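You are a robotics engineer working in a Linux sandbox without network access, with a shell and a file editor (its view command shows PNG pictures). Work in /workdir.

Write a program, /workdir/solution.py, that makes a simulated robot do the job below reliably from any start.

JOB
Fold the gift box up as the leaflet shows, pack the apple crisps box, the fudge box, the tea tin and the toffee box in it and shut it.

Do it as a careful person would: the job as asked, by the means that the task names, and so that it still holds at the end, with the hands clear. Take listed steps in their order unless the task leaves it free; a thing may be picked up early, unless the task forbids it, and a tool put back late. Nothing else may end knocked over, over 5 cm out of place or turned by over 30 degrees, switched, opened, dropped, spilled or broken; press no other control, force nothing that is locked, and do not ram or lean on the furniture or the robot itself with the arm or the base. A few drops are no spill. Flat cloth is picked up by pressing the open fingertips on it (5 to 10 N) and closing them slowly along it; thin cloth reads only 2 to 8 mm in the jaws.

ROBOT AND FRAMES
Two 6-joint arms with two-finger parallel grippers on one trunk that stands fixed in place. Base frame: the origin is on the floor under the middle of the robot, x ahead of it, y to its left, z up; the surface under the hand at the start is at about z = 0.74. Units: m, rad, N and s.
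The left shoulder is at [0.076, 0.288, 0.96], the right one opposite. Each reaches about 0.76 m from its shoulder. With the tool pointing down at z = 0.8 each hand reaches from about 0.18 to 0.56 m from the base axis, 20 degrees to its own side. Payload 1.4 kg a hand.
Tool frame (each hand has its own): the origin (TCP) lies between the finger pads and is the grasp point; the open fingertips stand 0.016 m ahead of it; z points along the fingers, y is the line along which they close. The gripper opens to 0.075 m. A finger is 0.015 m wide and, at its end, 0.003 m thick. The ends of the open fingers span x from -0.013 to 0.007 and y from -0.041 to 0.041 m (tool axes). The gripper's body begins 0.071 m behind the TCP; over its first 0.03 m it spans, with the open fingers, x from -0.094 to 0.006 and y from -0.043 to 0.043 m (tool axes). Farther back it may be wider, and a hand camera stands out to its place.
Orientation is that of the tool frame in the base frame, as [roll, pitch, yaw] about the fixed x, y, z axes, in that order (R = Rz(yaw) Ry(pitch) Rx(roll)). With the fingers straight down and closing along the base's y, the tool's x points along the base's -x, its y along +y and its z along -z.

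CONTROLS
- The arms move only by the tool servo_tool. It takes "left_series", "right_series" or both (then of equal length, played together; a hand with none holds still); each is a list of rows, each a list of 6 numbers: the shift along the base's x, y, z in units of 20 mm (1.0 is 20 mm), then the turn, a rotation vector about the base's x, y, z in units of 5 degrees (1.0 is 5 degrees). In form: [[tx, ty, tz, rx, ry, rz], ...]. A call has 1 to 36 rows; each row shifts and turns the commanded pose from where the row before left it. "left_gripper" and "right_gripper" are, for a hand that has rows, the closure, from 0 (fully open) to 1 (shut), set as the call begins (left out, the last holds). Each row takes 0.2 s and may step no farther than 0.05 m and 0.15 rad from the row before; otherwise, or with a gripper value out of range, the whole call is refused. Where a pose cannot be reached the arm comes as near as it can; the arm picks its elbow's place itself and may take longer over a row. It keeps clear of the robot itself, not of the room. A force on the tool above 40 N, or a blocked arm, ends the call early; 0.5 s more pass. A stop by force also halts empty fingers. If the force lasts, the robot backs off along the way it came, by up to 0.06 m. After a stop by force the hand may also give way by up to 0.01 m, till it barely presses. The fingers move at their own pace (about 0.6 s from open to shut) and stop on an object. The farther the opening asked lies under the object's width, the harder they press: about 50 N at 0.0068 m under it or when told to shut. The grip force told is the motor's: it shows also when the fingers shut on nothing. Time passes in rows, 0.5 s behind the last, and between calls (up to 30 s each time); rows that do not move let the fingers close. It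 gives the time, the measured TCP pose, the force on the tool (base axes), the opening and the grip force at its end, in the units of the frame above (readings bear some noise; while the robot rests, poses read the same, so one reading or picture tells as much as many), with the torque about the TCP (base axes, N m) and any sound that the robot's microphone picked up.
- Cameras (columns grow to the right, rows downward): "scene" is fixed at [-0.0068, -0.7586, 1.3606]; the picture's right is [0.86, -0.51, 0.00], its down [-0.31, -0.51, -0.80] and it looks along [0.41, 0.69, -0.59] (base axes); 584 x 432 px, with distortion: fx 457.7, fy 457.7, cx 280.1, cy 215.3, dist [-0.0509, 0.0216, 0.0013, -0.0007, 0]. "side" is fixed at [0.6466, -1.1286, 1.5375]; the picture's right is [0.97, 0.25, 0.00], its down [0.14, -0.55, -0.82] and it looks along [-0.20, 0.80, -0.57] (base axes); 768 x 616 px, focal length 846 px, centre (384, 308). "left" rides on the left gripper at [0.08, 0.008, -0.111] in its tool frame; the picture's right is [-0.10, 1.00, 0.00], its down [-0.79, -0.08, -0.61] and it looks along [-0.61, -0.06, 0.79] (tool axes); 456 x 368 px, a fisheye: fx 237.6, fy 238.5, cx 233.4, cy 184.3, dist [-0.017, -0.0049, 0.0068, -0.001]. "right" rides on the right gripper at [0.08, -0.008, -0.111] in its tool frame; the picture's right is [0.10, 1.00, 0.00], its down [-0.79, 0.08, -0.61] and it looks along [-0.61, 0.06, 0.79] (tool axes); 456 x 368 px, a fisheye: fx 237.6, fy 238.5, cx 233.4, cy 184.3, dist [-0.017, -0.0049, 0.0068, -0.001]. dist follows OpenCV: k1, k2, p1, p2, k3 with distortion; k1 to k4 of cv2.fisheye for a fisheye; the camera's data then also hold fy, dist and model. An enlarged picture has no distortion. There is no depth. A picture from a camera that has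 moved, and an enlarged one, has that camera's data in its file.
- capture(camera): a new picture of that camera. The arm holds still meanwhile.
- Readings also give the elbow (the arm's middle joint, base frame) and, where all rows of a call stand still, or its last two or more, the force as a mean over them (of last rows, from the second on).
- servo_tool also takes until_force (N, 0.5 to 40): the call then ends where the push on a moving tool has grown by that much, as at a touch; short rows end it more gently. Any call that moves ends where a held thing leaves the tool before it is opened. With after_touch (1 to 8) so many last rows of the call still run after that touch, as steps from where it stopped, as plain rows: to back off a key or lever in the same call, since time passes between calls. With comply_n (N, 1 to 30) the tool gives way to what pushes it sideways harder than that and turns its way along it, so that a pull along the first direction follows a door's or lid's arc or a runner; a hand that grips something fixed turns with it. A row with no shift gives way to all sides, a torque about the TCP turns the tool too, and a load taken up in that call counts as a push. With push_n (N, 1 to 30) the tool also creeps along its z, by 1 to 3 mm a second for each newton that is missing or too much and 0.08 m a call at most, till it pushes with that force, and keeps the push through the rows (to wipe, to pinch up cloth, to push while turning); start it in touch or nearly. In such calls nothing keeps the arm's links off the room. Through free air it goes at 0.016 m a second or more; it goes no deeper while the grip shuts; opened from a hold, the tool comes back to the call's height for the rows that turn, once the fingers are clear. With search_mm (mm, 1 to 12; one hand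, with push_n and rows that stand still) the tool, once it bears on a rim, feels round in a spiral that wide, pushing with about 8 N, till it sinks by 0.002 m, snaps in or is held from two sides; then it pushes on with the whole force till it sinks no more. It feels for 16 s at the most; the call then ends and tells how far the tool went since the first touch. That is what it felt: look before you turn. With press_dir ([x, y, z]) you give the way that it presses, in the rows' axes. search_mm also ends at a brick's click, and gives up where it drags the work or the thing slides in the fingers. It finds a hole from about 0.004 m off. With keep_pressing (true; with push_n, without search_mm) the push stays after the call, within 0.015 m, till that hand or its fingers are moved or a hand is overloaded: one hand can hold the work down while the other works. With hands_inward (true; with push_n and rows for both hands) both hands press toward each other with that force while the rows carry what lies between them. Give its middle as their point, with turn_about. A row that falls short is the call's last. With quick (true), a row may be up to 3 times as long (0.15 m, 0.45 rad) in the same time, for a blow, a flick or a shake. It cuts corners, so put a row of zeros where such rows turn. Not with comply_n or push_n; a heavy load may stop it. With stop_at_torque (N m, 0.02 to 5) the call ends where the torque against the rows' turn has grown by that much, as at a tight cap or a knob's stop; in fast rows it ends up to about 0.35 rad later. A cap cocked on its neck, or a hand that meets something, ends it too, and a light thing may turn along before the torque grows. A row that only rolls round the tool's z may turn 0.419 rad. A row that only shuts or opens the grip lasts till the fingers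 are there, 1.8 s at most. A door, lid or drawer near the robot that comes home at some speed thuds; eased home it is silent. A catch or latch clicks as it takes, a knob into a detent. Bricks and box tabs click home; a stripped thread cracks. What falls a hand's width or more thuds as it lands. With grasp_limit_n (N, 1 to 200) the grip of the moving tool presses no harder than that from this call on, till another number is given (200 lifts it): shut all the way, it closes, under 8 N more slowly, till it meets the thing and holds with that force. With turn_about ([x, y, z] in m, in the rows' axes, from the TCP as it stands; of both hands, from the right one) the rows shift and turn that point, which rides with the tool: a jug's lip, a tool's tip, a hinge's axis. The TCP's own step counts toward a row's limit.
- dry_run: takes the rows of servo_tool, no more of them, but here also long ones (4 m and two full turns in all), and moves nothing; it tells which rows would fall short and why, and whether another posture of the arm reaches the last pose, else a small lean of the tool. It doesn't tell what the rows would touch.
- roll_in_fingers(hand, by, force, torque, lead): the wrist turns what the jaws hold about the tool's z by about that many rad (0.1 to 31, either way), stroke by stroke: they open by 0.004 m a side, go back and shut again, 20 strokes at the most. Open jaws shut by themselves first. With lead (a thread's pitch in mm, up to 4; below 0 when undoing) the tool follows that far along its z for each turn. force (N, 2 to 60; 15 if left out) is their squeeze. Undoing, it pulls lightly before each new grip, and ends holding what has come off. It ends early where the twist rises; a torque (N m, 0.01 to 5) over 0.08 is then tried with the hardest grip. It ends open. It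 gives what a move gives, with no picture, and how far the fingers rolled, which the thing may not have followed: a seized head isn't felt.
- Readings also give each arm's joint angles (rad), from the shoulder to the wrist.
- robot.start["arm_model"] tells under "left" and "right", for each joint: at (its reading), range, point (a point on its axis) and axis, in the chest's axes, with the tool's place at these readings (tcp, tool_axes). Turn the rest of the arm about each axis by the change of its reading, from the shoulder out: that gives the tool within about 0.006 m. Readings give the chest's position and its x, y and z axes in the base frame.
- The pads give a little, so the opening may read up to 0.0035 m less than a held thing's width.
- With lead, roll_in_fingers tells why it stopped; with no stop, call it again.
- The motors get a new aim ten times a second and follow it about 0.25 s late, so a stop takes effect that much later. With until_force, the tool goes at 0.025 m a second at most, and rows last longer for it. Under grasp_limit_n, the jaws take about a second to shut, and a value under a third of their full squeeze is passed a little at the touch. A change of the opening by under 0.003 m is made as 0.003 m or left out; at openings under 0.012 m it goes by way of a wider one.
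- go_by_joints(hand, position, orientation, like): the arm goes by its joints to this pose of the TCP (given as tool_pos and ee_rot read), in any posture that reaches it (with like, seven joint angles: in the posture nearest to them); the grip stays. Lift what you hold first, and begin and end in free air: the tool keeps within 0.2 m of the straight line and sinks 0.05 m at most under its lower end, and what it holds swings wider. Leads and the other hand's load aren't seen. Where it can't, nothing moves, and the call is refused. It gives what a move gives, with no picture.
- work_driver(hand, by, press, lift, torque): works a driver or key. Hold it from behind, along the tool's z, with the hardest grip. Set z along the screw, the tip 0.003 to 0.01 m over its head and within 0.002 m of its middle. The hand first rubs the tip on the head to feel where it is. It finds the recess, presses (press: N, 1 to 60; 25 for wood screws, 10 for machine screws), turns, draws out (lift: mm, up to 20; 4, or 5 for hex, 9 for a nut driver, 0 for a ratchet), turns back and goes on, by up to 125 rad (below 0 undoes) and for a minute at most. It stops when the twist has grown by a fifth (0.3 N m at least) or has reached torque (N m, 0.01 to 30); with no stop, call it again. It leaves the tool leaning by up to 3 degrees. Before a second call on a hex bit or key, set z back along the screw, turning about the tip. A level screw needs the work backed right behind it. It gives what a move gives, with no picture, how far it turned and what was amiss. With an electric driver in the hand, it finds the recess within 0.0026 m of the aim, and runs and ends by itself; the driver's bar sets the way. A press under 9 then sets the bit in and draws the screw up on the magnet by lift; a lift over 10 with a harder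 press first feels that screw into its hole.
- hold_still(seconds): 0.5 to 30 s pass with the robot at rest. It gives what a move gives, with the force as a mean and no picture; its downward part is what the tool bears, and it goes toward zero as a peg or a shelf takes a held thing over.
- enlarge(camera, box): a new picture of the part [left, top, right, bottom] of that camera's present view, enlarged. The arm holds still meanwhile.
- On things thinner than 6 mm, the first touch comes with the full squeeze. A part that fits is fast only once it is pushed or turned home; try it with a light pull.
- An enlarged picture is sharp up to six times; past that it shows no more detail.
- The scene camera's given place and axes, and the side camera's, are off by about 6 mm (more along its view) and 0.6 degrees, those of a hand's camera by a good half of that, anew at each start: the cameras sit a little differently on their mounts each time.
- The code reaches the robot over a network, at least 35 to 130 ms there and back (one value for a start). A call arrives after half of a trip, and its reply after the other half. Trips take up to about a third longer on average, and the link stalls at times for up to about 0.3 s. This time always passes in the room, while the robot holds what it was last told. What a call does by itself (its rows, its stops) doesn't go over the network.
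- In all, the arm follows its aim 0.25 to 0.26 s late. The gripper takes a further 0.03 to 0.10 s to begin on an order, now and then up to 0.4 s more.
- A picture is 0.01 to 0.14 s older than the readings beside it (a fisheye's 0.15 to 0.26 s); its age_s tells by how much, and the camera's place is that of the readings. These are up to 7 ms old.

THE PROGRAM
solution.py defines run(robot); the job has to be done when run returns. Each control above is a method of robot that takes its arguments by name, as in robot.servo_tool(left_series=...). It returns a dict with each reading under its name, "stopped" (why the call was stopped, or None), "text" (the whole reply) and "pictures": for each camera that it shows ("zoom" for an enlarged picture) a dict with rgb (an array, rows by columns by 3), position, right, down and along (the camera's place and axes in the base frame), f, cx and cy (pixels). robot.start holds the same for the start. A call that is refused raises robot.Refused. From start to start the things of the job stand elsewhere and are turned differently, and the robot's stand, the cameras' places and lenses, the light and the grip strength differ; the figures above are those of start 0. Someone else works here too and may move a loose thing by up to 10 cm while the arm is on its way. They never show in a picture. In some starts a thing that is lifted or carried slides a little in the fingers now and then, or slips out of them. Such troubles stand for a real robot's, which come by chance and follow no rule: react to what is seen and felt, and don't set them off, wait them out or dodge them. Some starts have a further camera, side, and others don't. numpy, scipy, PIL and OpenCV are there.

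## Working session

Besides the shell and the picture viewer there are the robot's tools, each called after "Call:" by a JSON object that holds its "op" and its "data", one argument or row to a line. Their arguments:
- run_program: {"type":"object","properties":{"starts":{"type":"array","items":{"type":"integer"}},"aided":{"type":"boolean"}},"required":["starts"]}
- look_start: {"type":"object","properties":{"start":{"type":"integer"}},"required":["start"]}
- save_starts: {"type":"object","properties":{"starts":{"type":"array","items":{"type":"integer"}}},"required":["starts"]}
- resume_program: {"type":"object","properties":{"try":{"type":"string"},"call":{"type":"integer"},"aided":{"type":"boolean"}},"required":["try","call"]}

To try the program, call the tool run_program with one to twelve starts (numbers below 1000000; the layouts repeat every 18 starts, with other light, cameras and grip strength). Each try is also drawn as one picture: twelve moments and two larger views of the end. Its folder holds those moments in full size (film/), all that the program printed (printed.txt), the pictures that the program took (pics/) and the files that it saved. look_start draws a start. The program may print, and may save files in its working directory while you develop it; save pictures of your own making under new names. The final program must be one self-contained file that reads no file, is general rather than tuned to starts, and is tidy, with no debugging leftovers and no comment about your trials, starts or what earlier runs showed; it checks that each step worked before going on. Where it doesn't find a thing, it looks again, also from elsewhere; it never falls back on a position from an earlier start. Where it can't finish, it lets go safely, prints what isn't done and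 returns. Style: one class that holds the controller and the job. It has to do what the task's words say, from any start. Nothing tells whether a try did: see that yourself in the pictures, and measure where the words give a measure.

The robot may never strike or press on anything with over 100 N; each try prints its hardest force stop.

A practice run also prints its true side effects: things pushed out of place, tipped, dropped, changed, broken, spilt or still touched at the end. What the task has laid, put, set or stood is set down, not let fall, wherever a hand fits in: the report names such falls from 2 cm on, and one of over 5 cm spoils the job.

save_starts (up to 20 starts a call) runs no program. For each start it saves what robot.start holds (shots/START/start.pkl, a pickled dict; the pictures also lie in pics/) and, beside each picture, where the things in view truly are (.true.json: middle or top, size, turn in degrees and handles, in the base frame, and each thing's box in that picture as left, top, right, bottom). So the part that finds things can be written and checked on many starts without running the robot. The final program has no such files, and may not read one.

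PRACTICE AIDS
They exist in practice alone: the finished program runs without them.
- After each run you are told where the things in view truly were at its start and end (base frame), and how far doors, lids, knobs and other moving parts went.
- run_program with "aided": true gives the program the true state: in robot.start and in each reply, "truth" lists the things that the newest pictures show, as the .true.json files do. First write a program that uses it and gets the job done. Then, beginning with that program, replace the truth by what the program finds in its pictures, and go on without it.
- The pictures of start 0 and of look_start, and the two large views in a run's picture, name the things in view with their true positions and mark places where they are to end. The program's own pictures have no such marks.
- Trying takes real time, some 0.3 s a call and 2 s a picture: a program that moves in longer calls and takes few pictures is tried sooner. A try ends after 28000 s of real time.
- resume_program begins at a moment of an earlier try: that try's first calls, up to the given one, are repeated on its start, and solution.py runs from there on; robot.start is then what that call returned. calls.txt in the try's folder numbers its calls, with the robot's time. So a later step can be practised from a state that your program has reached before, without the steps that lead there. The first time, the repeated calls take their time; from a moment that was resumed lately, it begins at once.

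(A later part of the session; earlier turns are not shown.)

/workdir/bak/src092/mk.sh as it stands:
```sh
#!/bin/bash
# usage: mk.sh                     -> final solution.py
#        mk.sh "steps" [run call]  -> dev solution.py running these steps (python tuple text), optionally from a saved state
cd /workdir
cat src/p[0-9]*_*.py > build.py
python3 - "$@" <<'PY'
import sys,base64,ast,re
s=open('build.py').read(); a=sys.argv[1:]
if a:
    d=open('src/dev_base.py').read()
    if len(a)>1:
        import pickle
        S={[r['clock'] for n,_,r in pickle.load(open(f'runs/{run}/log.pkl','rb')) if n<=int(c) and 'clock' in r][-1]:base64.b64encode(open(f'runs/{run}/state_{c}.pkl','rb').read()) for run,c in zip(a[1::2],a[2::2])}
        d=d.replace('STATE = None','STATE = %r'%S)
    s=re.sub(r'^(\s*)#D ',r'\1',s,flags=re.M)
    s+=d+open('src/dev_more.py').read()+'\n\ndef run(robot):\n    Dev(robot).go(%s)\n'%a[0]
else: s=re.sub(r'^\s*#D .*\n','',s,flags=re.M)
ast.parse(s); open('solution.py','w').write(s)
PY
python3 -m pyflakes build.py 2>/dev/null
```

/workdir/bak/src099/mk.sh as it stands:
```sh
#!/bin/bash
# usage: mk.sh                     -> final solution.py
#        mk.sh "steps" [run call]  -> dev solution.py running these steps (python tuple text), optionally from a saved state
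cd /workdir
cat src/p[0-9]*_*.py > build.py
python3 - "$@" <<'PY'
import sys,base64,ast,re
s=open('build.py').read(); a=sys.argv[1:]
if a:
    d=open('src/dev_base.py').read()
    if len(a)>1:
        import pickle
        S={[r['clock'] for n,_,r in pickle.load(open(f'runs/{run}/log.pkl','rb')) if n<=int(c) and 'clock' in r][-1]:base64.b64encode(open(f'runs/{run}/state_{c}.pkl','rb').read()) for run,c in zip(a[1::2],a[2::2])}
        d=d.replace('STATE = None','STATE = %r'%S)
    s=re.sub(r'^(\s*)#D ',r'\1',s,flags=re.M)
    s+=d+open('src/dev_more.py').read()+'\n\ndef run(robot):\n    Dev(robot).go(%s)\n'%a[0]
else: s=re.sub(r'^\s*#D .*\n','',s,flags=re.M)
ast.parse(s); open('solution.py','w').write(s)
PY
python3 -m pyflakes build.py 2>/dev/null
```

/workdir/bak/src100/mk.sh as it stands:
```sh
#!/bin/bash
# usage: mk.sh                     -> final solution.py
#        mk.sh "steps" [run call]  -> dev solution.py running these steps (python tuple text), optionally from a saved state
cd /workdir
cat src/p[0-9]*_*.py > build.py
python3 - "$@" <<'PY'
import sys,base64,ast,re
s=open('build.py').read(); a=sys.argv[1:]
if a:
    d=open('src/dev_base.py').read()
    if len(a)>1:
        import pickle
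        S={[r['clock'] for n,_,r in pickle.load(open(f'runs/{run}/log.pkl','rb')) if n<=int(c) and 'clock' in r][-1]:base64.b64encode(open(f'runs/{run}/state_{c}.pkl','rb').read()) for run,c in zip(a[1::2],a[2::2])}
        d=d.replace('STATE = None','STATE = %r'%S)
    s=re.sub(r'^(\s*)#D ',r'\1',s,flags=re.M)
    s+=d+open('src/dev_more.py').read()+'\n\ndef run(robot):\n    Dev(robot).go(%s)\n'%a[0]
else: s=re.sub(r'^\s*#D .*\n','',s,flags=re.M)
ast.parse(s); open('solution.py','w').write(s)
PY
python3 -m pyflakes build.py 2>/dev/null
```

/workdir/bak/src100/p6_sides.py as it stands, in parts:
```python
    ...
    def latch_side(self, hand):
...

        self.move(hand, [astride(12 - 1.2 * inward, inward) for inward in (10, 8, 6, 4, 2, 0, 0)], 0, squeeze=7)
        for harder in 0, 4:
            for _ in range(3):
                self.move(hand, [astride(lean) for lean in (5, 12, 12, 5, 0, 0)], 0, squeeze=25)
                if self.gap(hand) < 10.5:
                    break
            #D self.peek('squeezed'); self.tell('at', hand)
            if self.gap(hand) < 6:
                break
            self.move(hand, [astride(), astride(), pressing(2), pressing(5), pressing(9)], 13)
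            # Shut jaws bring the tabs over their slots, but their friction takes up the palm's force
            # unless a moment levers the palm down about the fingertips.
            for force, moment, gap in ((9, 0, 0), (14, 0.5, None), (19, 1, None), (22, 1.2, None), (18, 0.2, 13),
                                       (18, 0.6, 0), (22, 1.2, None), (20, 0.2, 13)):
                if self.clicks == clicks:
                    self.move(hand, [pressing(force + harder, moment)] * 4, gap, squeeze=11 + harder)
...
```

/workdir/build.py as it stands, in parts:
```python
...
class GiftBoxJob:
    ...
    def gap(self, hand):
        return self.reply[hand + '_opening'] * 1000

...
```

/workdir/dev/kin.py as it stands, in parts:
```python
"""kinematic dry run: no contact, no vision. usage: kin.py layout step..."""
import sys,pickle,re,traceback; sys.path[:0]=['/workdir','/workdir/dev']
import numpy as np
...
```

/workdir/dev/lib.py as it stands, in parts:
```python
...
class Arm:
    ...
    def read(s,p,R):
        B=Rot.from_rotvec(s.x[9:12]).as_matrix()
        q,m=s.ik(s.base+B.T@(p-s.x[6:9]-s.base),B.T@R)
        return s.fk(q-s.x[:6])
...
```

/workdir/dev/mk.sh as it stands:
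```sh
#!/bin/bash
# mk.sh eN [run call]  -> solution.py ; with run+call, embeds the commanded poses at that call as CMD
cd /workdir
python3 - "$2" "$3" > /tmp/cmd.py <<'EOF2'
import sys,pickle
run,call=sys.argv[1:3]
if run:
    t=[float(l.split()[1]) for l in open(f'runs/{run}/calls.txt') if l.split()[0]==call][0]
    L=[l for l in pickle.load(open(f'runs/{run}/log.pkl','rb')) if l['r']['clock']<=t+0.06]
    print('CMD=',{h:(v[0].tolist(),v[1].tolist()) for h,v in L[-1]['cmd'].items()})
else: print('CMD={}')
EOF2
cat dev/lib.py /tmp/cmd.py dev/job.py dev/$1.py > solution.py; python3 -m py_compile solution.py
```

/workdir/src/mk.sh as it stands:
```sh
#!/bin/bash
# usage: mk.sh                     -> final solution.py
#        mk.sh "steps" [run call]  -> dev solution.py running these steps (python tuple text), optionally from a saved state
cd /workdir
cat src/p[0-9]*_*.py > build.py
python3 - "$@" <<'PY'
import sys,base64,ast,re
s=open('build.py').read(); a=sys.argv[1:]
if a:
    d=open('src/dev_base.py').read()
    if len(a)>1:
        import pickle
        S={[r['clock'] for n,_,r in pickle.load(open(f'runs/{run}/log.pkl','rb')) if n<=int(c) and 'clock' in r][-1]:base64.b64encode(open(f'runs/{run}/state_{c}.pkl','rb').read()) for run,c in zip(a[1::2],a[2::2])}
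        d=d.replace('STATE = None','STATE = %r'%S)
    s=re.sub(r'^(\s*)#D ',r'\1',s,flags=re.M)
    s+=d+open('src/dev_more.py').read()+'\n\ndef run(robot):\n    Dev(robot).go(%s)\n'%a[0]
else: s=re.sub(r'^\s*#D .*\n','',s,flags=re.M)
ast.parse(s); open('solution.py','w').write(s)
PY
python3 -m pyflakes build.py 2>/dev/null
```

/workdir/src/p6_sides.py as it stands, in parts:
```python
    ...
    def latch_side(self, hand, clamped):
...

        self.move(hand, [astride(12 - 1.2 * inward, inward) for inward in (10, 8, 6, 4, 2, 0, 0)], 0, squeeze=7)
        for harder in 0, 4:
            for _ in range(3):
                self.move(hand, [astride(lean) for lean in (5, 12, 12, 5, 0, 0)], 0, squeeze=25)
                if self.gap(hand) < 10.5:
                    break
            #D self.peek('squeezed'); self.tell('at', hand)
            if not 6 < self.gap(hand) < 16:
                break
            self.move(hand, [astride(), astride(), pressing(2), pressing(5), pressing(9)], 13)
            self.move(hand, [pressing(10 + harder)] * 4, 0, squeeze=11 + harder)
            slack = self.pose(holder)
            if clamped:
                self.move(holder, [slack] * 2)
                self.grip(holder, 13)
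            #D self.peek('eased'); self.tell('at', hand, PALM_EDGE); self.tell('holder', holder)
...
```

```bash
cd /workdir && grep -h -A12 "squeezed.*gaps 8.[0-9] 2[0-9]" runs/099_start*/printed.txt | cut -c1-200 | head -60; python3 - <<'E'
import sys; sys.path[:0]=['/workdir/dev']; from ed import *
sub('p6_sides.py','if not 6 < self.gap(hand) < 16:','if self.gap(hand) < 6:')
E
bash src/mk.sh && python3 dev/kin.py 16 survey,clear_table,roll_sides 2>&1 | tail; sed -n 1,60p dev/kin.py
```

```text
  [678] squeezed: lbe=90 lfe=90 liw=100 low=90 lwt=80 rbe=90 rfe=90 riw=65 row=89 rwt=97 | err 2 -1 1.2 tilt 0 gaps 8.5 23.5
    at r tip [ 16.5 -96.9  25. ] F [-0.8  1.6  1.1] gap 23.5
5.4
  [680] squeezed: lbe=90 lfe=90 liw=100 low=90 lwt=80 rbe=90 rfe=90 riw=90 row=90 rwt=78 | err 2 -1 1.2 tilt 0 gaps 8.5 17.9
    at r tip [ 16.3 -96.9  27.8] F [-1.  -1.4  2.1] gap 17.9
20.1
  [684] squeezed: lbe=90 lfe=90 liw=100 low=90 lwt=80 rbe=90 rfe=90 riw=110 row=90 rwt=70 | err 2 -1 1.2 tilt 0 gaps 8.5 9.1
    at r tip [  18.7 -101.9   25. ] F [ 0.4 -0.8  1.1] gap 9.1
12.6
  [686] pressed 6: lbe=90 lfe=90 liw=100 low=90 lwt=80 rbe=90 rfe=90 riw=107 row=90 rwt=73 | err 2 -1 1.2 tilt 0 gaps 8.5 9.1
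    at r tip [ -46.1 -102.1   75.2] F [-4.8 -1.2 11.1] gap 9.1
  [688] pressed 11: lbe=90 lfe=90 liw=100 low=90 lwt=80 rbe=90 rfe=90 riw=100 row=90 rwt=80 | err 2 -1 1.2 tilt 0 gaps 8.5 9.2
    at r tip [ -46.7 -102.1   71.2] F [-5.4 -1.3 13.1] gap 9.2
--
  [733] squeezed: lbe=90 lfe=90 liw=101 low=90 lwt=79 rbe=90 rfe=90 riw=64 row=89 rwt=97 | err -1 0 0.9 tilt 0 gaps 8.4 24.3
    at r tip [ 14.7 -96.1  22.8] F [0.1 1.2 0.7] gap 24.3
4.9
  [735] squeezed: lbe=90 lfe=90 liw=101 low=90 lwt=79 rbe=90 rfe=90 riw=95 row=90 rwt=75 | err 0 0 0.9 tilt 0 gaps 8.4 16.5
    at r tip [ 14.6 -96.9  25.2] F [-2.9 -2.2  5.1] gap 16.5
22.2
  [739] squeezed: lbe=90 lfe=90 liw=101 low=90 lwt=79 rbe=90 rfe=90 riw=110 row=90 rwt=70 | err 0 0 0.9 tilt 0 gaps 8.4 8.7
    at r tip [  16.2 -101.    24.3] F [-1.3 -0.   1.2] gap 8.7
21.0
  [741] pressed 6: lbe=90 lfe=90 liw=101 low=90 lwt=79 rbe=90 rfe=90 riw=109 row=90 rwt=71 | err 1 1 0.9 tilt 0 gaps 8.4 9.0
    at r tip [ -47.7 -101.3   74.1] F [-6.9 -2.6 13.9] gap 9.0
  [743] pressed 11: lbe=90 lfe=90 liw=101 low=90 lwt=79 rbe=90 rfe=90 riw=108 row=90 rwt=72 | err 1 1 0.9 tilt 0 gaps 8.4 9.0
    at r tip [ -48.8 -100.6   71. ] F [-7.8 -2.9 18.5] gap 9.0
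--
  [475] squeezed: lbe=90 lfe=90 liw=100 low=90 lwt=80 rbe=90 rfe=90 riw=65 row=89 rwt=97 | err 2 -0 0.8 tilt 0 gaps 8.5 23.3
    at r tip [ 15.9 -95.5  26.1] F [2.  2.  0.6] gap 23.3
3.5
  [477] squeezed: lbe=90 lfe=90 liw=100 low=90 lwt=80 rbe=90 rfe=90 riw=87 row=90 rwt=80 | err 3 -0 0.8 tilt 0 gaps 8.5 18.1
    at r tip [ 16.6 -95.5  28.8] F [-3.3 -1.8  3.5] gap 18.1
20.3
  [481] squeezed: lbe=90 lfe=90 liw=100 low=90 lwt=80 rbe=90 rfe=90 riw=110 row=90 rwt=70 | err 3 -0 0.8 tilt 0 gaps 8.5 9.0
    at r tip [  16.4 -100.8   25.9] F [0.4 0.4 1.1] gap 9.0
12.3
  [483] pressed 6: lbe=90 lfe=90 liw=100 low=90 lwt=80 rbe=90 rfe=90 riw=102 row=90 rwt=78 | err 4 -0 1.8 tilt 0 gaps 8.5 9.4
    at r tip [ -46.8 -100.7   74.7] F [-5.9 -0.7 11.8] gap 9.4
  [485] pressed 11: lbe=90 lfe=90 liw=100 low=90 lwt=80 rbe=90 rfe=90 riw=100 row=90 rwt=80 | err 4 -0 1.8 tilt 0 gaps 8.5 9.4
    at r tip [ -47.3 -101.    70.3] F [-4.9  0.2 13.1] gap 9.4
--
  [454] squeezed: lbe=90 lfe=90 liw=90 low=90 lwt=91 rbe=90 rfe=90 riw=64 row=89 rwt=98 | err 0 -0 1.3 tilt 0 gaps 8.5 23.2
    at r tip [ 21.5 -96.6  26.9] F [2.3 2.8 0. ] gap 23.2
5.0
  [456] squeezed: lbe=90 lfe=90 liw=90 low=90 lwt=91 rbe=90 rfe=90 riw=87 row=90 rwt=80 | err 1 1 1.3 tilt 0 gaps 8.5 18.0
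    at r tip [ 21.3 -95.6  29.8] F [-2.5 -2.8  2.2] gap 18.0
23.2
  [460] squeezed: lbe=90 lfe=90 liw=90 low=90 lwt=91 rbe=90 rfe=90 riw=100 row=90 rwt=80 | err 1 1 1.3 tilt 0 gaps 8.5 9.2
    at r tip [ 21.7 -99.8  27.7] F [-0.6 -0.8  1.2] gap 9.2
11.6
  [463] latched 2: lbe=90 lfe=90 liw=90 low=90 lwt=91 rbe=90 rfe=90 riw=99 row=90 rwt=81 | err 1 1 1.3 tilt 0 gaps 8.5 30.2
  [468] tray: lfe=90 liw=90 low=90 lwt=90 riw=99 row=90 rwt=81 | err 0 -0 0.3 tilt 0 gaps 29.5 30.2
== roll_sides  call 468  t=830
  [473] fit l n 168 414 -2 0.2 moved 2 -1 0.2  | err -1.7 0.5 0.1 bw=89 fw=90 lbe=90 lfe=90 liw=90 low=90 lwt=90
--
  [496] squeezed: lbe=90 lfe=90 liw=100 low=90 lwt=80 rbe=90 rfe=90 riw=64 row=89 rwt=97 | err -1 0 1.6 tilt 0 gaps 8.4 20.7
    at r tip [ 22.9 -96.4  32.1] F [-0.3  0.7  1.9] gap 20.7
8.3
  [498] squeezed: lbe=90 lfe=90 liw=100 low=90 lwt=80 rbe=90 rfe=90 riw=80 row=89 rwt=85 | err 0 0 1.6 tilt 0 gaps 8.4 17.4
"""kinematic dry run: no contact, no vision. usage: kin.py layout step..."""
import sys,pickle,re,traceback; sys.path[:0]=['/workdir','/workdir/dev']
import numpy as np
from build import *
from lay import L
NAMES=['fing','fwide','palm','motor','cam','stick','W','J5','J5b','link4','fore']; RAD=np.array([8,8,10,29,17,10,35,42,30,35,35])
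def cloud(h,pose,gap):
    seg=np.linspace; P,ax,(p,R)=GiftBoxJob.links(h,GiftBoxJob.solve(h,pose)[0]); t=lambda v:p+(np.array(v)-[0,0,16])@R.T; y=gap/2
    parts=[t(np.r_[seg([0,y,10],[0,y+12,-60],5),seg([0,-y,10],[0,-y-12,-60],5)]),t(np.r_[seg([-15,y+3,-15],[-80,y+12,-60],5),seg([-15,-y-3,-15],[-80,-y-12,-60],5)]),
      t([[x,y,-78] for x in(-83,-57,-31,-5) for y in(-32,0,32)]),t(seg([-44,0,-100],[-44,0,-150],3)),t([[80,y,z] for y in(-8,8) for z in(-111,-125)]),t(seg([0,0,-115],[60,0,-120],4)),
      [P[4]],seg(P[4],P[4]-ax[4]*60,3)[1:],seg(P[4],P[4]+ax[4]*30,2)[1:],seg(P[4],P[3],3)[1:],seg(P[3],P[2],8)[1:]]
    return np.concatenate(parts),np.concatenate([[i]*len(x) for i,x in enumerate(parts)])
class R:
    class Refused(Exception): pass
    def __init__(s,k):
        s.start=pickle.load(open(f'/workdir/shots/{k}/start.pkl','rb')); s.r={a:b for a,b in s.start.items() if a!='pictures'}; s.t=0; s.n=0
    def servo_tool(s,**k):
        s.n+=1; j=s.job; n=max(len(k.get(h+'_series',[])) for h in SIDE); s.t+=n*.2+.5; worst=(999,); hit=(999,); low=0
        for h in SIDE:
            if h+'_gripper' in k: s.r[h+'_opening']=max((1-k[h+'_gripper'])*.075,s.card(h)/1000)
        where=' '.join(f.name+':%d'%f.lineno for f in traceback.extract_stack() if 'build' in f.filename and f.name not in('play','move','travel','grip'))
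        for i in range(n):
            for h in SIDE:
                if h+'_series' in k:
                    row=np.array(k[h+'_series'][i])
                    if np.linalg.norm(row[:3])*20>50 or np.radians(np.linalg.norm(row[3:])*5)>.15: print('ROW TOO LONG',where,row.round(1))
                    s.r[h+'_tool_pos']=np.array(s.r[h+'_tool_pos'])+row[:3]*.02; s.r[h+'_ee_rot']=(Rotation.from_rotvec(np.radians(row[3:]*5))*Rotation.from_euler('xyz',s.r[h+'_ee_rot'])).as_euler('xyz')
            j.reply=s.r; C={h:cloud(h,j.reading(h),s.r[h+'_opening']*1000) for h in SIDE}
            (a,ia),(b,ib)=C.values(); d=np.linalg.norm(a[:,None]-b[None],axis=2)-RAD[ia][:,None]-RAD[ib][None]; x,y=np.unravel_index(d.argmin(),d.shape); worst=min(worst,(round(d.min()),NAMES[ia[x]],NAMES[ib[y]],i))
            if j.folds.get('back',0)>15 and 'swing' not in where:
                pts=j.placed(j.frames(j.box,j.folds),RIM_HALF,RIM); sel=np.isin(RIM_HALF%len(PANELS),[3,4,5]); pts=pts[sel]
                for h in SIDE:
                    if h+'_series' in k:
                        a,ia=C[h]; d=np.linalg.norm(a[:,None]-pts[None],axis=2).min(1)-RAD[ia]; hit=min(hit,(round(d.min()),h,NAMES[ia[d.argmin()]],i))
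            low=min([low]+[j.room(h,j.reading(h)).min() for h in SIDE])
        if worst[0]<s.lim: print('  arms',worst,where)
        if hit[0]<3: print('  lid',hit,where)
        if low<-.035: print('  room %.2f'%low,where)
        if j.leant[0]>s.lean: print('  leant %.0f'%j.leant[0],j.leant[1],where)
        j.leant=(0,''); return dict(s.r,stopped=None,text='click')
    def card(s,h):
        st=[f.name for f in traceback.extract_stack()]
        return 7 if 'tuck_front_ear' in st else 9 if 'roll_sides' in st else 43 if 'pick' in st or 'stow' in st else 2.3
    def go_by_joints(s,**k): return dict(s.r,stopped=None,text='')
    lim=45; lean=7
class K(GiftBoxJob):
    leant=(0,'')
    def locate(s,*a,loose=(),maybe=()):
        s.robot.t+=.5
        for k in loose: s.folds.setdefault(k,0)
    def share_seen(s,*a): return 1
    def look(s,c): return None
    def follow(s,h): pass
    def loaded(s,h,p,*a,**k): return super().loaded(h,p,*a,**k) if 'L' in sys.argv else s.reachable(h,p)
    def sight(s,n,v): return .02
    def reachable(s,h,p):
        q=super().reachable(h,p); s.leant=max(s.leant,(np.degrees(np.linalg.norm(between(p[1],q[1]))),h)); return q
def job(k):
    r=R(k); j=r.job=K(r); j.box=np.array(L[k][0])*[1000,1000,1]; j.first_place=j.box.copy(); j.items={n:np.array(t)*[1000,1000,1] for n,t in zip(ITEMS,L[k][1])}
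    for h in SIDE: j.rest(h)
```

```bash
cd /workdir && bash src/mk.sh "$(cat ALL)" && python3 -c "import ast;ast.parse(open('solution.py').read())" && tail -5 solution.py
```

```text
(no output)
```

Call:
{"op": "run_program", "data": {
  "starts": [0,1,3,4,5,7,8,9,10,13,14,17],
  "aided": true
}}

```text
start 0: the program ran to its end; ended at 1078 s after 657 calls; force stops 0; side effects: none; picture: runs/101_start0/film.png
truly, at the start (base frame, m): gift box middle [0.342, -0.112, 0.741], turned -74.0 degrees; apple crisps box middle [0.467, 0.264, 0.755], turned 56.0 degrees; gift box inside top [0.346, -0.111, 0.743], turned -74.0 degrees; fudge box middle [0.469, 0.147, 0.753], turned 85.0 degrees; tea tin middle [0.338, -0.477, 0.756], turned -158.0 degrees; toffee box middle [0.572, -0.274, 0.752], turned 176.0 degrees; gift box left wall top middle [0.296, 0.052, 0.741], turned to 0.0 degrees (shut 90.0, open 0.0); gift box left inner wall middle [0.287, 0.085, 0.741], turned to 0.0 degrees (shut 90.0, open 0.0); gift box left outer wall middle [0.306, 0.018, 0.741], turned to 0.0 degrees (shut 90.0, open 0.0); gift box left back ear middle [0.396, 0.036, 0.741], turned to 0.0 degrees (shut 90.0, open 0.0); gift box left front ear middle [0.219, -0.014, 0.741], turned to -0.0 degrees (shut 90.0, open 0.0); gift box right front ear middle [0.287, -0.259, 0.741], turned to -0.0 degrees (shut 90.0, open 0.0); gift box right outer wall middle [0.378, -0.242, 0.741], turned to 0.0 degrees (shut 90.0, open 0.0); gift box left lid wing middle [0.489, 0.049, 0.741], turned to 0.0 degrees (shut 90.0, open 0.0); gift box right wall top middle [0.387, -0.275, 0.741], turned to 0.0 degrees (shut 90.0, open 0.0); gift box back wall middle [0.431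, -0.087, 0.741], turned to -0.0 degrees (shut 90.0, open 0.0)
truly, at the end (base frame, m): gift box middle [0.434, 0.008, 0.741], turned -90.0 degrees; apple crisps box middle [0.47, 0.048, 0.758], turned 90.0 degrees; gift box inside top [0.438, 0.008, 0.743], turned -90.0 degrees; fudge box middle [0.47, -0.027, 0.756], turned -89.0 degrees; tea tin middle [0.414, -0.032, 0.759], turned -92.0 degrees; toffee box middle [0.416, 0.042, 0.755], turned 89.0 degrees; gift box right wall top middle [0.434, -0.092, 0.805], turned to 88.1 degrees (shut 90.0, open 0.0); gift box left wall top middle [0.433, 0.109, 0.804], turned to 93.8 degrees (shut 90.0, open 0.0); gift box right front ear middle [0.4, -0.092, 0.772], turned to 89.5 degrees (shut 90.0, open 0.0); gift box left front ear middle [0.399, 0.108, 0.772], turned to 89.5 degrees (shut 90.0, open 0.0); gift box right outer wall middle [0.434, -0.095, 0.773], turned to 89.6 degrees (shut 90.0, open 0.0); gift box left outer wall middle [0.433, 0.112, 0.773], turned to 89.6 degrees (shut 90.0, open 0.0); gift box right inner wall middle [0.434, -0.088, 0.774], turned to 91.3 degrees (shut 90.0, open 0.0); gift box right lid wing middle [0.434, -0.084, 0.779], turned to 89.0 degrees (shut 90.0, open 0.0); gift box left inner wall middle [0.433, 0.105, 0.773], turned to 85.6 degrees (shut 90.0, open 0.0); gift box left lid wing middle [0.434, 0.101, 0.779], turned to 89.0 degrees (shut 90.0, open 0.0)
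truly, parts that move: gift box left wall top turns from 90 (shut) to 0 (open) degrees: 0 at the start, 0 to 111.8 on the way, 93.8 at the end; gift box left inner wall turns from 90 (shut) to 0 (open) degrees: 0 at the start, -1.8 to 110.6 on the way, 85.6 at the end; gift box left outer wall turns from 90 (shut) to 0 (open) degrees: 0 at the start, 0 to 90.4 on the way, 89.6 at the end; gift box left back ear turns from 90 (shut) to 0 (open) degrees: 0 at the start, 0 to 172 on the way, 89.6 at the end; gift box left front ear turns from 90 (shut) to 0 (open) degrees: -0 at the start, -78.7 to 172 on the way, 89.5 at the end; gift box right front ear turns from 90 (shut) to 0 (open) degrees: -0 at the start, -78.7 to 172 on the way, 89.5 at the end; gift box right outer wall turns from 90 (shut) to 0 (open) degrees: 0 at the start, 0 to 90.4 on the way, 89.6 at the end; gift box left lid wing turns from 90 (shut) to 0 (open) degrees: 0 at the start, -4.6 to 92.9 on the way, 89 at the end
-4 -0.5  | err -1.9 -0.7 -0.6 bw=90 fw=89 rbe=90 rfe=90 riw=91 row=90 rwt=88
  seen tea tin 0.3002264
  [568] packed: bw=90 fw=89 rbe=90 rfe=90 riw=91 row=90 rwt=88 | err -2 -1 -0.6 tilt 0 gaps 75.2 74.8
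  [572] sight toffee box misfit 0.017 [ 436. -445.   55.] true [0.437, -0.431, 0.752] 56.0 0 gaps 75.2 74.8
  [575] sight toffee box misfit 0.013 [ 435. -445.   55.] true [0.437, -0.431, 0.752] 56.0 0 gaps 75.2 74.8
  [582] sight toffee box misfit 0.015 [ 434. -442.   55.] true [0.436, -0.43, 0.752] 55.0 0 gaps 75.2 39.6
  [590] set down: bw=90 fw=89 lbe=90 lfe=90 liw=98 low=90 lwt=82 rfe=90 riw=91 | err -3 -1 -0.6 tilt 0 gaps 75.2 39.6
    down r tip [-19.7  32.4  15.4] F [ 1.  -0.4  1.5] gap 39.6
  [595] fit r n 223 412 -15 0.3 moved -3 -1 0.8  | err -2.4 0.5 -0.4 bw=90 fw=89 rbe=90 rfe=90 riw=91 row=90 rwt=88
  seen toffee box 0.40162677
  [598] packed: bw=90 fw=89 rbe=90 rfe=90 riw=91 row=90 rwt=88 | err -2 0 -0.4 tilt 0 gaps 75.2 75.2
== pack_items  call 599  t=983
    realign left [5. 0. 6.] False
  [604] fit l n 594 410 -17 -0.4 moved -2 -1 -0.7 lid=-0(0) | err 0.1 1.9 0.4 lbe=90 lfe=90 liw=98 low=90 lwt=82 rwt=88
  [613] fit r n 563 414 -12 0.9 moved 4 5 1.3 lid=1(0) | err -3.8 -2.7 -0.9 bw=90 lbe=90 lfe=90 liw=98 low=90 lwt=82
  [619] wings: lfe=90 liw=98 llw=93 low=90 lwt=82 rfe=90 riw=91 rlw=95 row=90 rwt=88 | err 0 -1 -0.1 tilt 0 gaps 2.0 2.0
  [625] fit r n 287 434 0 1.0 moved -1 0 1.0 lid=51(0) | err 0.9 -1.4 -1.1 bw=91 fw=89 lbe=90 lfe=90 lid=49 liw=98 llw=93 low=90 lwt=82 tf=-10
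  [628] lid held: fw=89 lbe=90 lfe=90 lid=49 liw=98 llw=93 low=90 lwt=82 rlw=88 tf=-9 | err 1 -1 -1.1 tilt 0 gaps 2.0 64.0
  [633] fit l n 259 438 -2 0.0 moved 4 -2 -1.0 lid=49(0) | err -0.8 -0.6 -1.1 lbe=90 lfe=90 lid=47 liw=98 llw=88 low=90 lwt=82 rlw=88 rwt=88
  [636] propped: fw=89 lbe=90 lfe=90 lid=47 liw=98 llw=89 low=90 lwt=82 rlw=88 | err 3 -2 -2.1 tilt 0 gaps 0.0 64.0
    at l tip [-40.8  88.9  63. ] F [-1.3  1.4 11.5] gap 0.0
  [643] flap: lbe=90 lfe=90 lid=51 liw=86 llw=89 low=90 lwt=95 rlw=88 rwt=88 tf=118 | err 3 -2 -2.1 tilt 0 gaps 0.0 36.8
  [647] carried: fw=90 lid=76 llw=89 lwt=94 rfe=90 riw=91 rlw=89 row=90 rwt=88 tf=112 | err 3 -2 -2.1 tilt 0 gaps 0.0 36.8
  [652] shut: lbe=90 lfe=90 lid=91 liw=86 llw=89 low=90 lwt=94 rfe=90 rlw=89 rwt=88 | err 3 -3 -2.1 tilt 0 gaps 0.0 59.6
  [656] fit r n 421 436 -2 -0.3 moved 2 -2 -1.3 lid=88(0) | err 1.2 -1.6 -0.8 bw=91 fw=89 lid=91 rbe=90 rfe=90 riw=91 rlw=89 row=90 rwt=88 tf=89
== shut_lid  call 657  t=1078

start 1: the program ran to its end; ended at 1055 s after 663 calls; force stops 0; side effects: none; picture: runs/101_start1/film.png
truly, at the start (base frame, m): gift box middle [0.353, 0.136, 0.741], turned -106.0 degrees; apple crisps box middle [0.522, 0.425, 0.755], turned -43.0 degrees; gift box inside top [0.357, 0.135, 0.743], turned -106.0 degrees; fudge box middle [0.54, 0.287, 0.753], turned 6.0 degrees; tea tin middle [0.472, -0.351, 0.756], turned 117.0 degrees; toffee box middle [0.602, -0.275, 0.752], turned -156.0 degrees; gift box left outer wall middle [0.391, 0.265, 0.741], turned to 0.0 degrees (shut 90.0, open 0.0); gift box left front ear middle [0.301, 0.284, 0.741], turned to -0.0 degrees (shut 90.0, open 0.0); gift box left wall top middle [0.401, 0.299, 0.741], turned to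 0.0 degrees (shut 90.0, open 0.0); gift box left inner wall middle [0.411, 0.332, 0.741], turned to 0.0 degrees (shut 90.0, open 0.0); gift box front wall middle [0.264, 0.162, 0.741], turned to 0.0 degrees (shut 90.0, open 0.0); gift box left back ear middle [0.477, 0.232, 0.741], turned to 0.0 degrees (shut 90.0, open 0.0); gift box back wall middle [0.443, 0.11, 0.741], turned to -0.0 degrees (shut 90.0, open 0.0); gift box left lid wing middle [0.564, 0.194, 0.741], turned to 0.0 degrees (shut 90.0, open 0.0); gift box right front ear middle [0.23, 0.039, 0.741], turned to -0.0 degrees (shut 90.0, open 0.0); gift box right outer wall middle [0.315, 0.006, 0.741], turned to 0.0 degrees (shut 90.0, open 0.0)
truly, at the end (base frame, m): gift box middle [0.443, 0.008, 0.741], turned -88.0 degrees; apple crisps box middle [0.475, 0.055, 0.758], turned -87.0 degrees; gift box inside top [0.447, 0.008, 0.743], turned -88.0 degrees; fudge box middle [0.48, -0.023, 0.756], turned -89.0 degrees; tea tin middle [0.426, -0.033, 0.759], turned 90.0 degrees; toffee box middle [0.424, 0.042, 0.755], turned -89.0 degrees; gift box left wall top middle [0.44, 0.108, 0.804], turned to 93.5 degrees (shut 90.0, open 0.0); gift box right wall top middle [0.446, -0.092, 0.804], turned to 90.9 degrees (shut 90.0, open 0.0); gift box right front ear middle [0.411, -0.093, 0.772], turned to 89.5 degrees (shut 90.0, open 0.0); gift box left front ear middle [0.405, 0.107, 0.772], turned to 89.5 degrees (shut 90.0, open 0.0); gift box left outer wall middle [0.439, 0.111, 0.773], turned to 89.6 degrees (shut 90.0, open 0.0); gift box right outer wall middle [0.446, -0.096, 0.773], turned to 89.6 degrees (shut 90.0, open 0.0); gift box left inner wall middle [0.44, 0.104, 0.773], turned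 to 85.8 degrees (shut 90.0, open 0.0); gift box left lid wing middle [0.44, 0.1, 0.779], turned to 89.0 degrees (shut 90.0, open 0.0); gift box right inner wall middle [0.446, -0.089, 0.773], turned to 88.4 degrees (shut 90.0, open 0.0); gift box right lid wing middle [0.446, -0.085, 0.779], turned to 89.0 degrees (shut 90.0, open 0.0)
truly, parts that move: gift box left outer wall turns from 90 (shut) to 0 (open) degrees: 0 at the start, 0 to 90.4 on the way, 89.6 at the end; gift box left front ear turns from 90 (shut) to 0 (open) degrees: -0 at the start, -78.9 to 172 on the way, 89.5 at the end; gift box left wall top turns from 90 (shut) to 0 (open) degrees: 0 at the start, 0 to 93.9 on the way, 93.5 at the end; gift box left inner wall turns from 90 (shut) to 0 (open) degrees: 0 at the start, -1.1 to 110.6 on the way, 85.8 at the end; gift box front wall turns from 90 (shut) to 0 (open) degrees: 0 at the start, 0 to 161.5 on the way, 89.2 at the end; gift box left back ear turns from 90 (shut) to 0 (open) degrees: 0 at the start, 0 to 172 on the way, 89.6 at the end; gift box back wall turns from 90 (shut) to 0 (open) degrees: -0 at the start, -0 to 92.2 on the way, 91.2 at the end; gift box left lid wing turns from 90 (shut) to 0 (open) degrees: 0 at the start, -4.5 to 93.6 on the way, 89 at the end
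.0 74.8
  [586] sight toffee box misfit 0.016 [ 404. -445.   55.] true [0.405, -0.437, 0.752] -126.0 0 gaps 75.0 39.8
  [593] set down: bw=90 fw=89 lbe=90 lfe=90 liw=95 low=90 lwt=84 rfe=90 riw=88 | err -1 1 -0.7 tilt 0 gaps 75.0 39.8
    down r tip [-18.1  36.1  16.9] F [ 0.9 -0.3  1.8] gap 39.8
  [598] fit r n 194 402 -3 -2.9 moved -3 -1 -0.1  | err -1.5 2.0 -0.6 bw=90 fw=89 rbe=90 rfe=90 riw=88 row=90 rwt=91
  seen toffee box 0.3984672
  [601] packed: bw=90 fw=89 rbe=90 rfe=90 riw=88 row=90 rwt=91 | err -2 2 -0.6 tilt 0 gaps 75.0 74.8
== pack_items  call 602  t=956
  [606] fit l n 308 405 -3 -3.5 moved 2 1 -0.5 lid=0(0) | err -3.8 1.3 -0.1 lbe=90 liw=95 low=90 lwt=84 row=90 rwt=91
  [614] fit r n 581 403 1 -2.6 moved -2 4 0.9 lid=-0(0) | err -2.2 -2.4 -0.9 bw=90 lbe=90 lfe=90 liw=95 low=90 lwt=84
  [620] wings: lfe=90 liw=95 llw=94 low=90 lwt=84 rfe=90 riw=88 rlw=93 row=90 rwt=91 | err 1 0 -0.5 tilt 0 gaps 2.0 2.0
  [626] fit r n 275 434 1 0.2 moved -1 1 0.2 lid=51(0) | err 2.6 0.0 -0.8 bw=91 fw=89 lbe=90 lfe=90 lid=50 liw=95 llw=93 low=90 lwt=84
  [629] lid held: fw=89 lbe=90 lfe=90 lid=50 liw=95 llw=93 low=90 lwt=84 rlw=88 | err 2 0 -0.8 tilt 0 gaps 2.0 64.0
  [634] fit l n 261 438 0 0.1 moved 4 -1 -0.1 lid=51(0) | err -1.5 -0.0 -0.7 lbe=90 lfe=90 lid=49 liw=95 llw=88 low=90 lwt=84 rlw=88 rwt=91
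  [637] propped: fw=89 lbe=90 lfe=90 lid=49 liw=95 llw=89 low=90 lwt=84 rlw=88 | err 3 -1 -0.8 tilt 0 gaps 0.0 64.0
    at l tip [-41.3  89.3  63.5] F [-1.8  1.6 12. ] gap 0.0
  !! call 642 servo_tool stopped in row 2 (right hand): the held thing left the tool; the commanded pose is now the measured one []
  !! call 644 servo_tool stopped in row 2 (right hand): the held thing left the tool; the commanded pose is now the measured one []
  [646] flap: lbe=90 lfe=90 lid=52 liw=86 llw=89 low=90 lwt=94 rlw=88 rwt=91 tf=114 | err 7 -0 0.2 tilt 0 gaps 0.0 38.8
  !! call 649 servo_tool stopped in row 10 (right hand): the held thing left the tool; the commanded pose is now the measured one []
  [651] carried: fw=90 lid=73 llw=89 lwt=94 rfe=90 riw=88 rlw=89 row=90 rwt=91 tf=102 | err 10 1 1.2 tilt 0 gaps 0.0 37.9
  [656] shut: fw=89 lbe=90 lfe=90 lid=91 liw=86 llw=89 low=90 lwt=94 rfe=90 rwt=91 | err 10 1 1.2 tilt 0 gaps 0.0 60.2
    realign left [ 0. -1.  1.] True
    realign right [-2. -2. -1.] True
  [662] fit r n 382 442 4 1.8 moved 8 3 1.6 lid=88(0) | err 1.8 -1.9 -0.4 bw=91 fw=89 lid=91 rbe=90 rfe=90 riw=88 rlw=89 row=90 rwt=91 tf=89
== shut_lid  call 663  t=1055

start 3: the program ran to its end; ended at 1106 s after 688 calls; force stops 0; side effects: gift toffee is still touched; picture: runs/101_start3/film.png
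truly, at the start (base frame, m): gift box middle [0.404, -0.202, 0.741], turned -60.0 degrees; apple crisps box middle [0.638, 0.273, 0.755], turned -42.0 degrees; gift box inside top [0.408, -0.2, 0.743], turned -60.0 degrees; fudge box middle [0.512, 0.107, 0.753], turned 18.0 degrees; tea tin middle [0.645, -0.379, 0.756], turned 169.0 degrees; toffee box middle [0.626, -0.567, 0.752], turned 85.0 degrees; gift box right front ear middle [0.389, -0.358, 0.741], turned to -0.0 degrees (shut 90.0, open 0.0); gift box front wall middle [0.324, -0.249, 0.741], turned to 0.0 degrees (shut 90.0, open 0.0); gift box right wall top middle [0.49, -0.349, 0.741], turned to 0.0 degrees (shut 90.0, open 0.0); gift box right inner wall middle [0.507, -0.378, 0.741], turned to 0.0 degrees (shut 90.0, open 0.0); gift box right outer wall middle [0.472, -0.319, 0.741], turned to 0.0 degrees (shut 90.0, open 0.0)
truly, at the end (base frame, m): gift box middle [0.414, -0.026, 0.741], turned -91.0 degrees; apple crisps box middle [0.445, 0.016, 0.758], turned 89.0 degrees; gift box inside top [0.418, -0.026, 0.743], turned -91.0 degrees; fudge box middle [0.451, -0.059, 0.756], turned -91.0 degrees; tea tin middle [0.397, -0.066, 0.759], turned -92.0 degrees; toffee box middle [0.393, 0.008, 0.83], turned 89.0 degrees; gift box left wall top middle [0.415, 0.074, 0.805], turned to 81.9 degrees (shut 90.0, open 0.0); gift box front wall middle [0.353, -0.026, 0.773], turned to 89.6 degrees (shut 90.0, open 0.0); gift box left inner wall middle [0.415, 0.07, 0.774], turned to 97.3 degrees (shut 90.0, open 0.0); gift box left front ear middle [0.381, 0.074, 0.772], turned to 89.5 degrees (shut 90.0, open 0.0); gift box left outer wall middle [0.415, 0.077, 0.773], turned to 89.6 degrees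 (shut 90.0, open 0.0); gift box lid middle [0.478, -0.027, 0.864], turned to -0.5 degrees (shut 90.0, open 0.0); gift box left back ear middle [0.45, 0.074, 0.772], turned to 89.5 degrees (shut 90.0, open 0.0); gift box back wall middle [0.476, -0.027, 0.773], turned to 89.5 degrees (shut 90.0, open 0.0); gift box left lid wing middle [0.479, 0.089, 0.865], turned to -1.4 degrees (shut 90.0, open 0.0); gift box right wall top middle [0.413, -0.126, 0.804], turned to 90.5 degrees (shut 90.0, open 0.0)
truly, parts that move: gift box right front ear turns from 90 (shut) to 0 (open) degrees: -0 at the start, -78.5 to 172 on the way, 89.5 at the end; gift box front wall turns from 90 (shut) to 0 (open) degrees: 0 at the start, 0 to 161.3 on the way, 89.6 at the end; gift box right wall top turns from 90 (shut) to 0 (open) degrees: 0 at the start, 0 to 97.8 on the way, 90.5 at the end; gift box right inner wall turns from 90 (shut) to 0 (open) degrees: 0 at the start, -1.1 to 109.2 on the way, 88.8 at the end; gift box right outer wall turns from 90 (shut) to 0 (open) degrees: 0 at the start, 0 to 90.4 on the way, 89.6 at the end; gift box left inner wall turns from 90 (shut) to 0 (open) degrees: 0 at the start, -1.5 to 110.6 on the way, 97.3 at the end; gift box left front ear turns from 90 (shut) to 0 (open) degrees: -0 at the start, -78.5 to 172 on the way, 89.5 at the end; gift box right back ear turns from 90 (shut) to 0 (open) degrees: 0 at the start, 0 to 172 on the way, 89.5 at the end
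1 | err -2 -3 0.5 tilt 0 gaps 75.0 75.0
  [611] sight tea tin misfit 0.029 [ 344. -476.   50.] true [0.345, -0.476, 0.756] -130.0 0 gaps 75.0 75.0
  [614] sight tea tin misfit 0.031 [ 345. -477.   49.] true [0.345, -0.476, 0.756] -130.0 0 gaps 75.0 75.0
  [621] sight tea tin misfit 0.029 [ 344. -475.   51.] true [0.345, -0.476, 0.756] -130.0 0 gaps 75.0 44.0
  [628] set down: bw=89 fw=90 liw=98 rbe=90 rfe=90 riw=89 row=90 rwt=91 | err -3 -3 0.5 tilt 0 gaps 75.0 43.7
    down r tip [-21.3 -45.3  23.2] F [-0.4 -0.2  0.4] gap 43.7
  [633] fit r n 222 418 -23 -0.2 moved -3 -4 0.1  | err -1.5 0.2 -0.6 bw=90 fw=90 rbe=90 rfe=90 riw=89 row=90 rwt=90
  seen tea tin 0.264484
  [636] packed: bw=90 fw=90 rbe=90 rfe=90 riw=89 row=90 rwt=90 | err -1 0 -0.6 tilt 0 gaps 75.0 74.7
  [640] sight toffee box misfit 0.012 [ 564. -485.   86.] true [0.563, -0.484, 0.752] 86.0 0 gaps 75.0 74.7
  [643] sight toffee box misfit 0.011 [ 564. -485.   85.] true [0.563, -0.484, 0.752] 86.0 0 gaps 75.0 74.7
  [650] sight toffee box misfit 0.015 [ 565. -485.   85.] true [0.563, -0.484, 0.752] 86.0 0 gaps 75.0 39.7
  [656] set down: bw=90 fw=90 lbe=90 lfe=90 liw=98 low=90 lwt=81 rfe=90 riw=89 | err -1 0 -0.6 tilt 0 gaps 75.0 39.7
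    down r tip [-19.8  34.9  26. ] F [2.4 1.7 8.8] gap 39.7
  [663] fit rsl n 253 418 -21 -1.3 moved -1 2 -1.2  | err -0.7 -1.6 0.6 bw=90 fw=90 lbe=90 lfe=90 liw=98 low=90 lwt=81 rwt=90
  [668] set down: bw=90 fw=90 lbe=90 lfe=90 liw=98 low=90 lwt=82 rfe=90 riw=89 | err -1 -2 0.6 tilt 0 gaps 75.0 39.7
    down r tip [-19.7  32.9  27.6] F [5.2 5.2 5.8] gap 39.7
  [675] fit rsl n 254 417 -22 -1.0 moved -0 -1 0.3  | err -1.6 -1.1 0.3 bw=90 fw=90 lbe=90 lfe=90 liw=98 low=90 lwt=82 rwt=90
  [680] set down: bw=90 fw=90 lbe=90 lfe=90 liw=97 low=90 lwt=82 rfe=90 riw=89 | err -2 -1 0.3 tilt 0 gaps 75.0 39.7
    down r tip [-20.7  34.3  27.3] F [2.9 2.8 6.7] gap 39.7
  [687] fit rsl n 265 417 -22 -1.2 moved -0 0 -0.2  | err -1.4 -1.1 0.5 bw=90 fw=90 lbe=90 lfe=90 liw=97 low=90 lwt=82 rwt=90
Traceback (most recent call last):
  File "solution.py", line 1708, in go
    getattr(s, name)(*args)
    ~~~~~~~~~~~~~~~~^^^^^^^
  File "solution.py", line 1415, in pack_items
    stowed = self.stow(hand, name, u, v, lean)
  File "solution.py", line 1396, in stow
    raise RuntimeError('the %s did not go into the box' % name)
RuntimeError: the toffee box did not go into the box

  [688] failed: bw=90 fw=90 lbe=90 lfe=90 liw=97 low=90 lwt=82 rwt=90 | err -1 -1 0.5 tilt 0 gaps 75.0 39.7

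start 4: the program ran to its end; ended at 1115 s after 682 calls; force stops 0; side effects: none; picture: runs/101_start4/film.png
truly, at the start (base frame, m): gift box middle [0.426, -0.054, 0.741], turned -56.0 degrees; apple crisps box middle [0.384, 0.227, 0.755], turned -172.0 degrees; gift box inside top [0.429, -0.051, 0.743], turned -56.0 degrees; fudge box middle [0.627, 0.295, 0.753], turned 179.0 degrees; tea tin middle [0.51, -0.407, 0.756], turned 159.0 degrees; toffee box middle [0.73, -0.201, 0.752], turned 44.0 degrees; gift box right front ear middle [0.422, -0.211, 0.741], turned to -0.0 degrees (shut 90.0, open 0.0); gift box front wall middle [0.349, -0.106, 0.741], turned to 0.0 degrees (shut 90.0, open 0.0); gift box right outer wall middle [0.502, -0.165, 0.741], turned to 0.0 degrees (shut 90.0, open 0.0); gift box right wall top middle [0.522, -0.194, 0.741], turned to 0.0 degrees (shut 90.0, open 0.0); gift box right inner wall middle [0.541, -0.222, 0.741], turned to 0.0 degrees (shut 90.0, open 0.0); gift box left front ear middle [0.278, 0.0, 0.741], turned to -0.0 degrees (shut 90.0, open 0.0); gift box right back ear middle [0.574, -0.107, 0.741], turned to 0.0 degrees (shut 90.0, open 0.0); gift box back wall middle [0.503, -0.001, 0.741], turned to -0.0 degrees (shut 90.0, open 0.0); gift box left outer wall middle [0.35, 0.058, 0.741], turned to 0.0 degrees (shut 90.0, open 0.0); gift box left wall top middle [0.33, 0.086, 0.741], turned to 0.0 degrees (shut 90.0, open 0.0)
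truly, at the end (base frame, m): gift box middle [0.446, 0.006, 0.741], turned -90.0 degrees; apple crisps box middle [0.483, 0.049, 0.758], turned 91.0 degrees; gift box inside top [0.45, 0.006, 0.743], turned -90.0 degrees; fudge box middle [0.479, -0.028, 0.756], turned -90.0 degrees; tea tin middle [0.426, -0.035, 0.759], turned 88.0 degrees; toffee box middle [0.428, 0.042, 0.755], turned 88.0 degrees; gift box left wall top middle [0.447, 0.106, 0.804], turned to 93.6 degrees (shut 90.0, open 0.0); gift box right wall top middle [0.446, -0.095, 0.805], turned to 88.4 degrees (shut 90.0, open 0.0); gift box left front ear middle [0.412, 0.106, 0.772], turned to 89.5 degrees (shut 90.0, open 0.0); gift box right front ear middle [0.412, -0.094, 0.772], turned to 89.5 degrees (shut 90.0, open 0.0); gift box left outer wall middle [0.447, 0.109, 0.773], turned to 89.6 degrees (shut 90.0, open 0.0); gift box right outer wall middle [0.446, -0.098, 0.773], turned to 89.6 degrees (shut 90.0, open 0.0); gift box left inner wall middle [0.447, 0.102, 0.773], turned to 85.7 degrees (shut 90.0, open 0.0); gift box right inner wall middle [0.446, -0.091, 0.774], turned to 90.9 degrees (shut 90.0, open 0.0); gift box left lid wing middle [0.447, 0.098, 0.779], turned to 89.0 degrees (shut 90.0, open 0.0); gift box right lid wing middle [0.446, -0.087, 0.779], turned to 89.0 degrees (shut 90.0, open 0.0)
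truly, parts that move: gift box right front ear turns from 90 (shut) to 0 (open) degrees: -0 at the start, -78.3 to 172 on the way, 89.5 at the end; gift box front wall turns from 90 (shut) to 0 (open) degrees: 0 at the start, 0 to 161.3 on the way, 89.2 at the end; gift box right outer wall turns from 90 (shut) to 0 (open) degrees: 0 at the start, 0 to 90.4 on the way, 89.6 at the end; gift box right wall top turns from 90 (shut) to 0 (open) degrees: 0 at the start, 0 to 101.1 on the way, 88.4 at the end; gift box right inner wall turns from 90 (shut) to 0 (open) degrees: 0 at the start, -1.2 to 106.7 on the way, 90.9 at the end; gift box left front ear turns from 90 (shut) to 0 (open) degrees: -0 at the start, -78.3 to 172 on the way, 89.5 at the end; gift box right back ear turns from 90 (shut) to 0 (open) degrees: 0 at the start, 0 to 172 on the way, 89.6 at the end; gift box back wall turns from 90 (shut) to 0 (open) degrees: -0 at the start, -0 to 92.2 on the way, 91.2 at the end
52] 55.0 0 gaps 75.0 74.8
  [598] sight toffee box misfit 0.013 [ 463. -451.   55.] true [0.467, -0.444, 0.752] 55.0 0 gaps 75.0 74.8
  [606] sight toffee box misfit 0.016 [ 464. -450.   54.] true [0.468, -0.445, 0.752] 55.0 0 gaps 75.0 39.5
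  [614] set down: bw=89 fw=89 lbe=90 lfe=90 liw=96 low=90 lwt=83 rfe=90 riw=91 | err -3 0 -0.1 tilt 0 gaps 75.0 39.5
    down r tip [-20.4  35.6  17.7] F [0.6 0.  1.6] gap 39.5
  [619] fit r n 206 407 -5 -0.6 moved -3 0 0.8  | err -2.8 1.0 0.1 bw=89 fw=89 rbe=90 rfe=90 riw=91 row=90 rwt=88
  seen toffee box 0.4742185
  [622] packed: bw=89 fw=89 rbe=90 rfe=90 riw=91 row=90 rwt=88 | err -3 1 0.1 tilt 0 gaps 75.0 74.5
== pack_items  call 623  t=1018
  [627] fit l n 505 406 -6 -1.2 moved -1 -1 -0.6 lid=-0(0) | err -1.5 2.0 0.7 lbe=90 liw=96 low=90 lwt=83 row=90 rwt=88
  [635] fit r n 570 407 -1 0.1 moved 1 5 1.3 lid=1(0) | err -2.7 -2.6 -0.6 bw=90 lbe=90 lfe=90 liw=96 low=90 lwt=83
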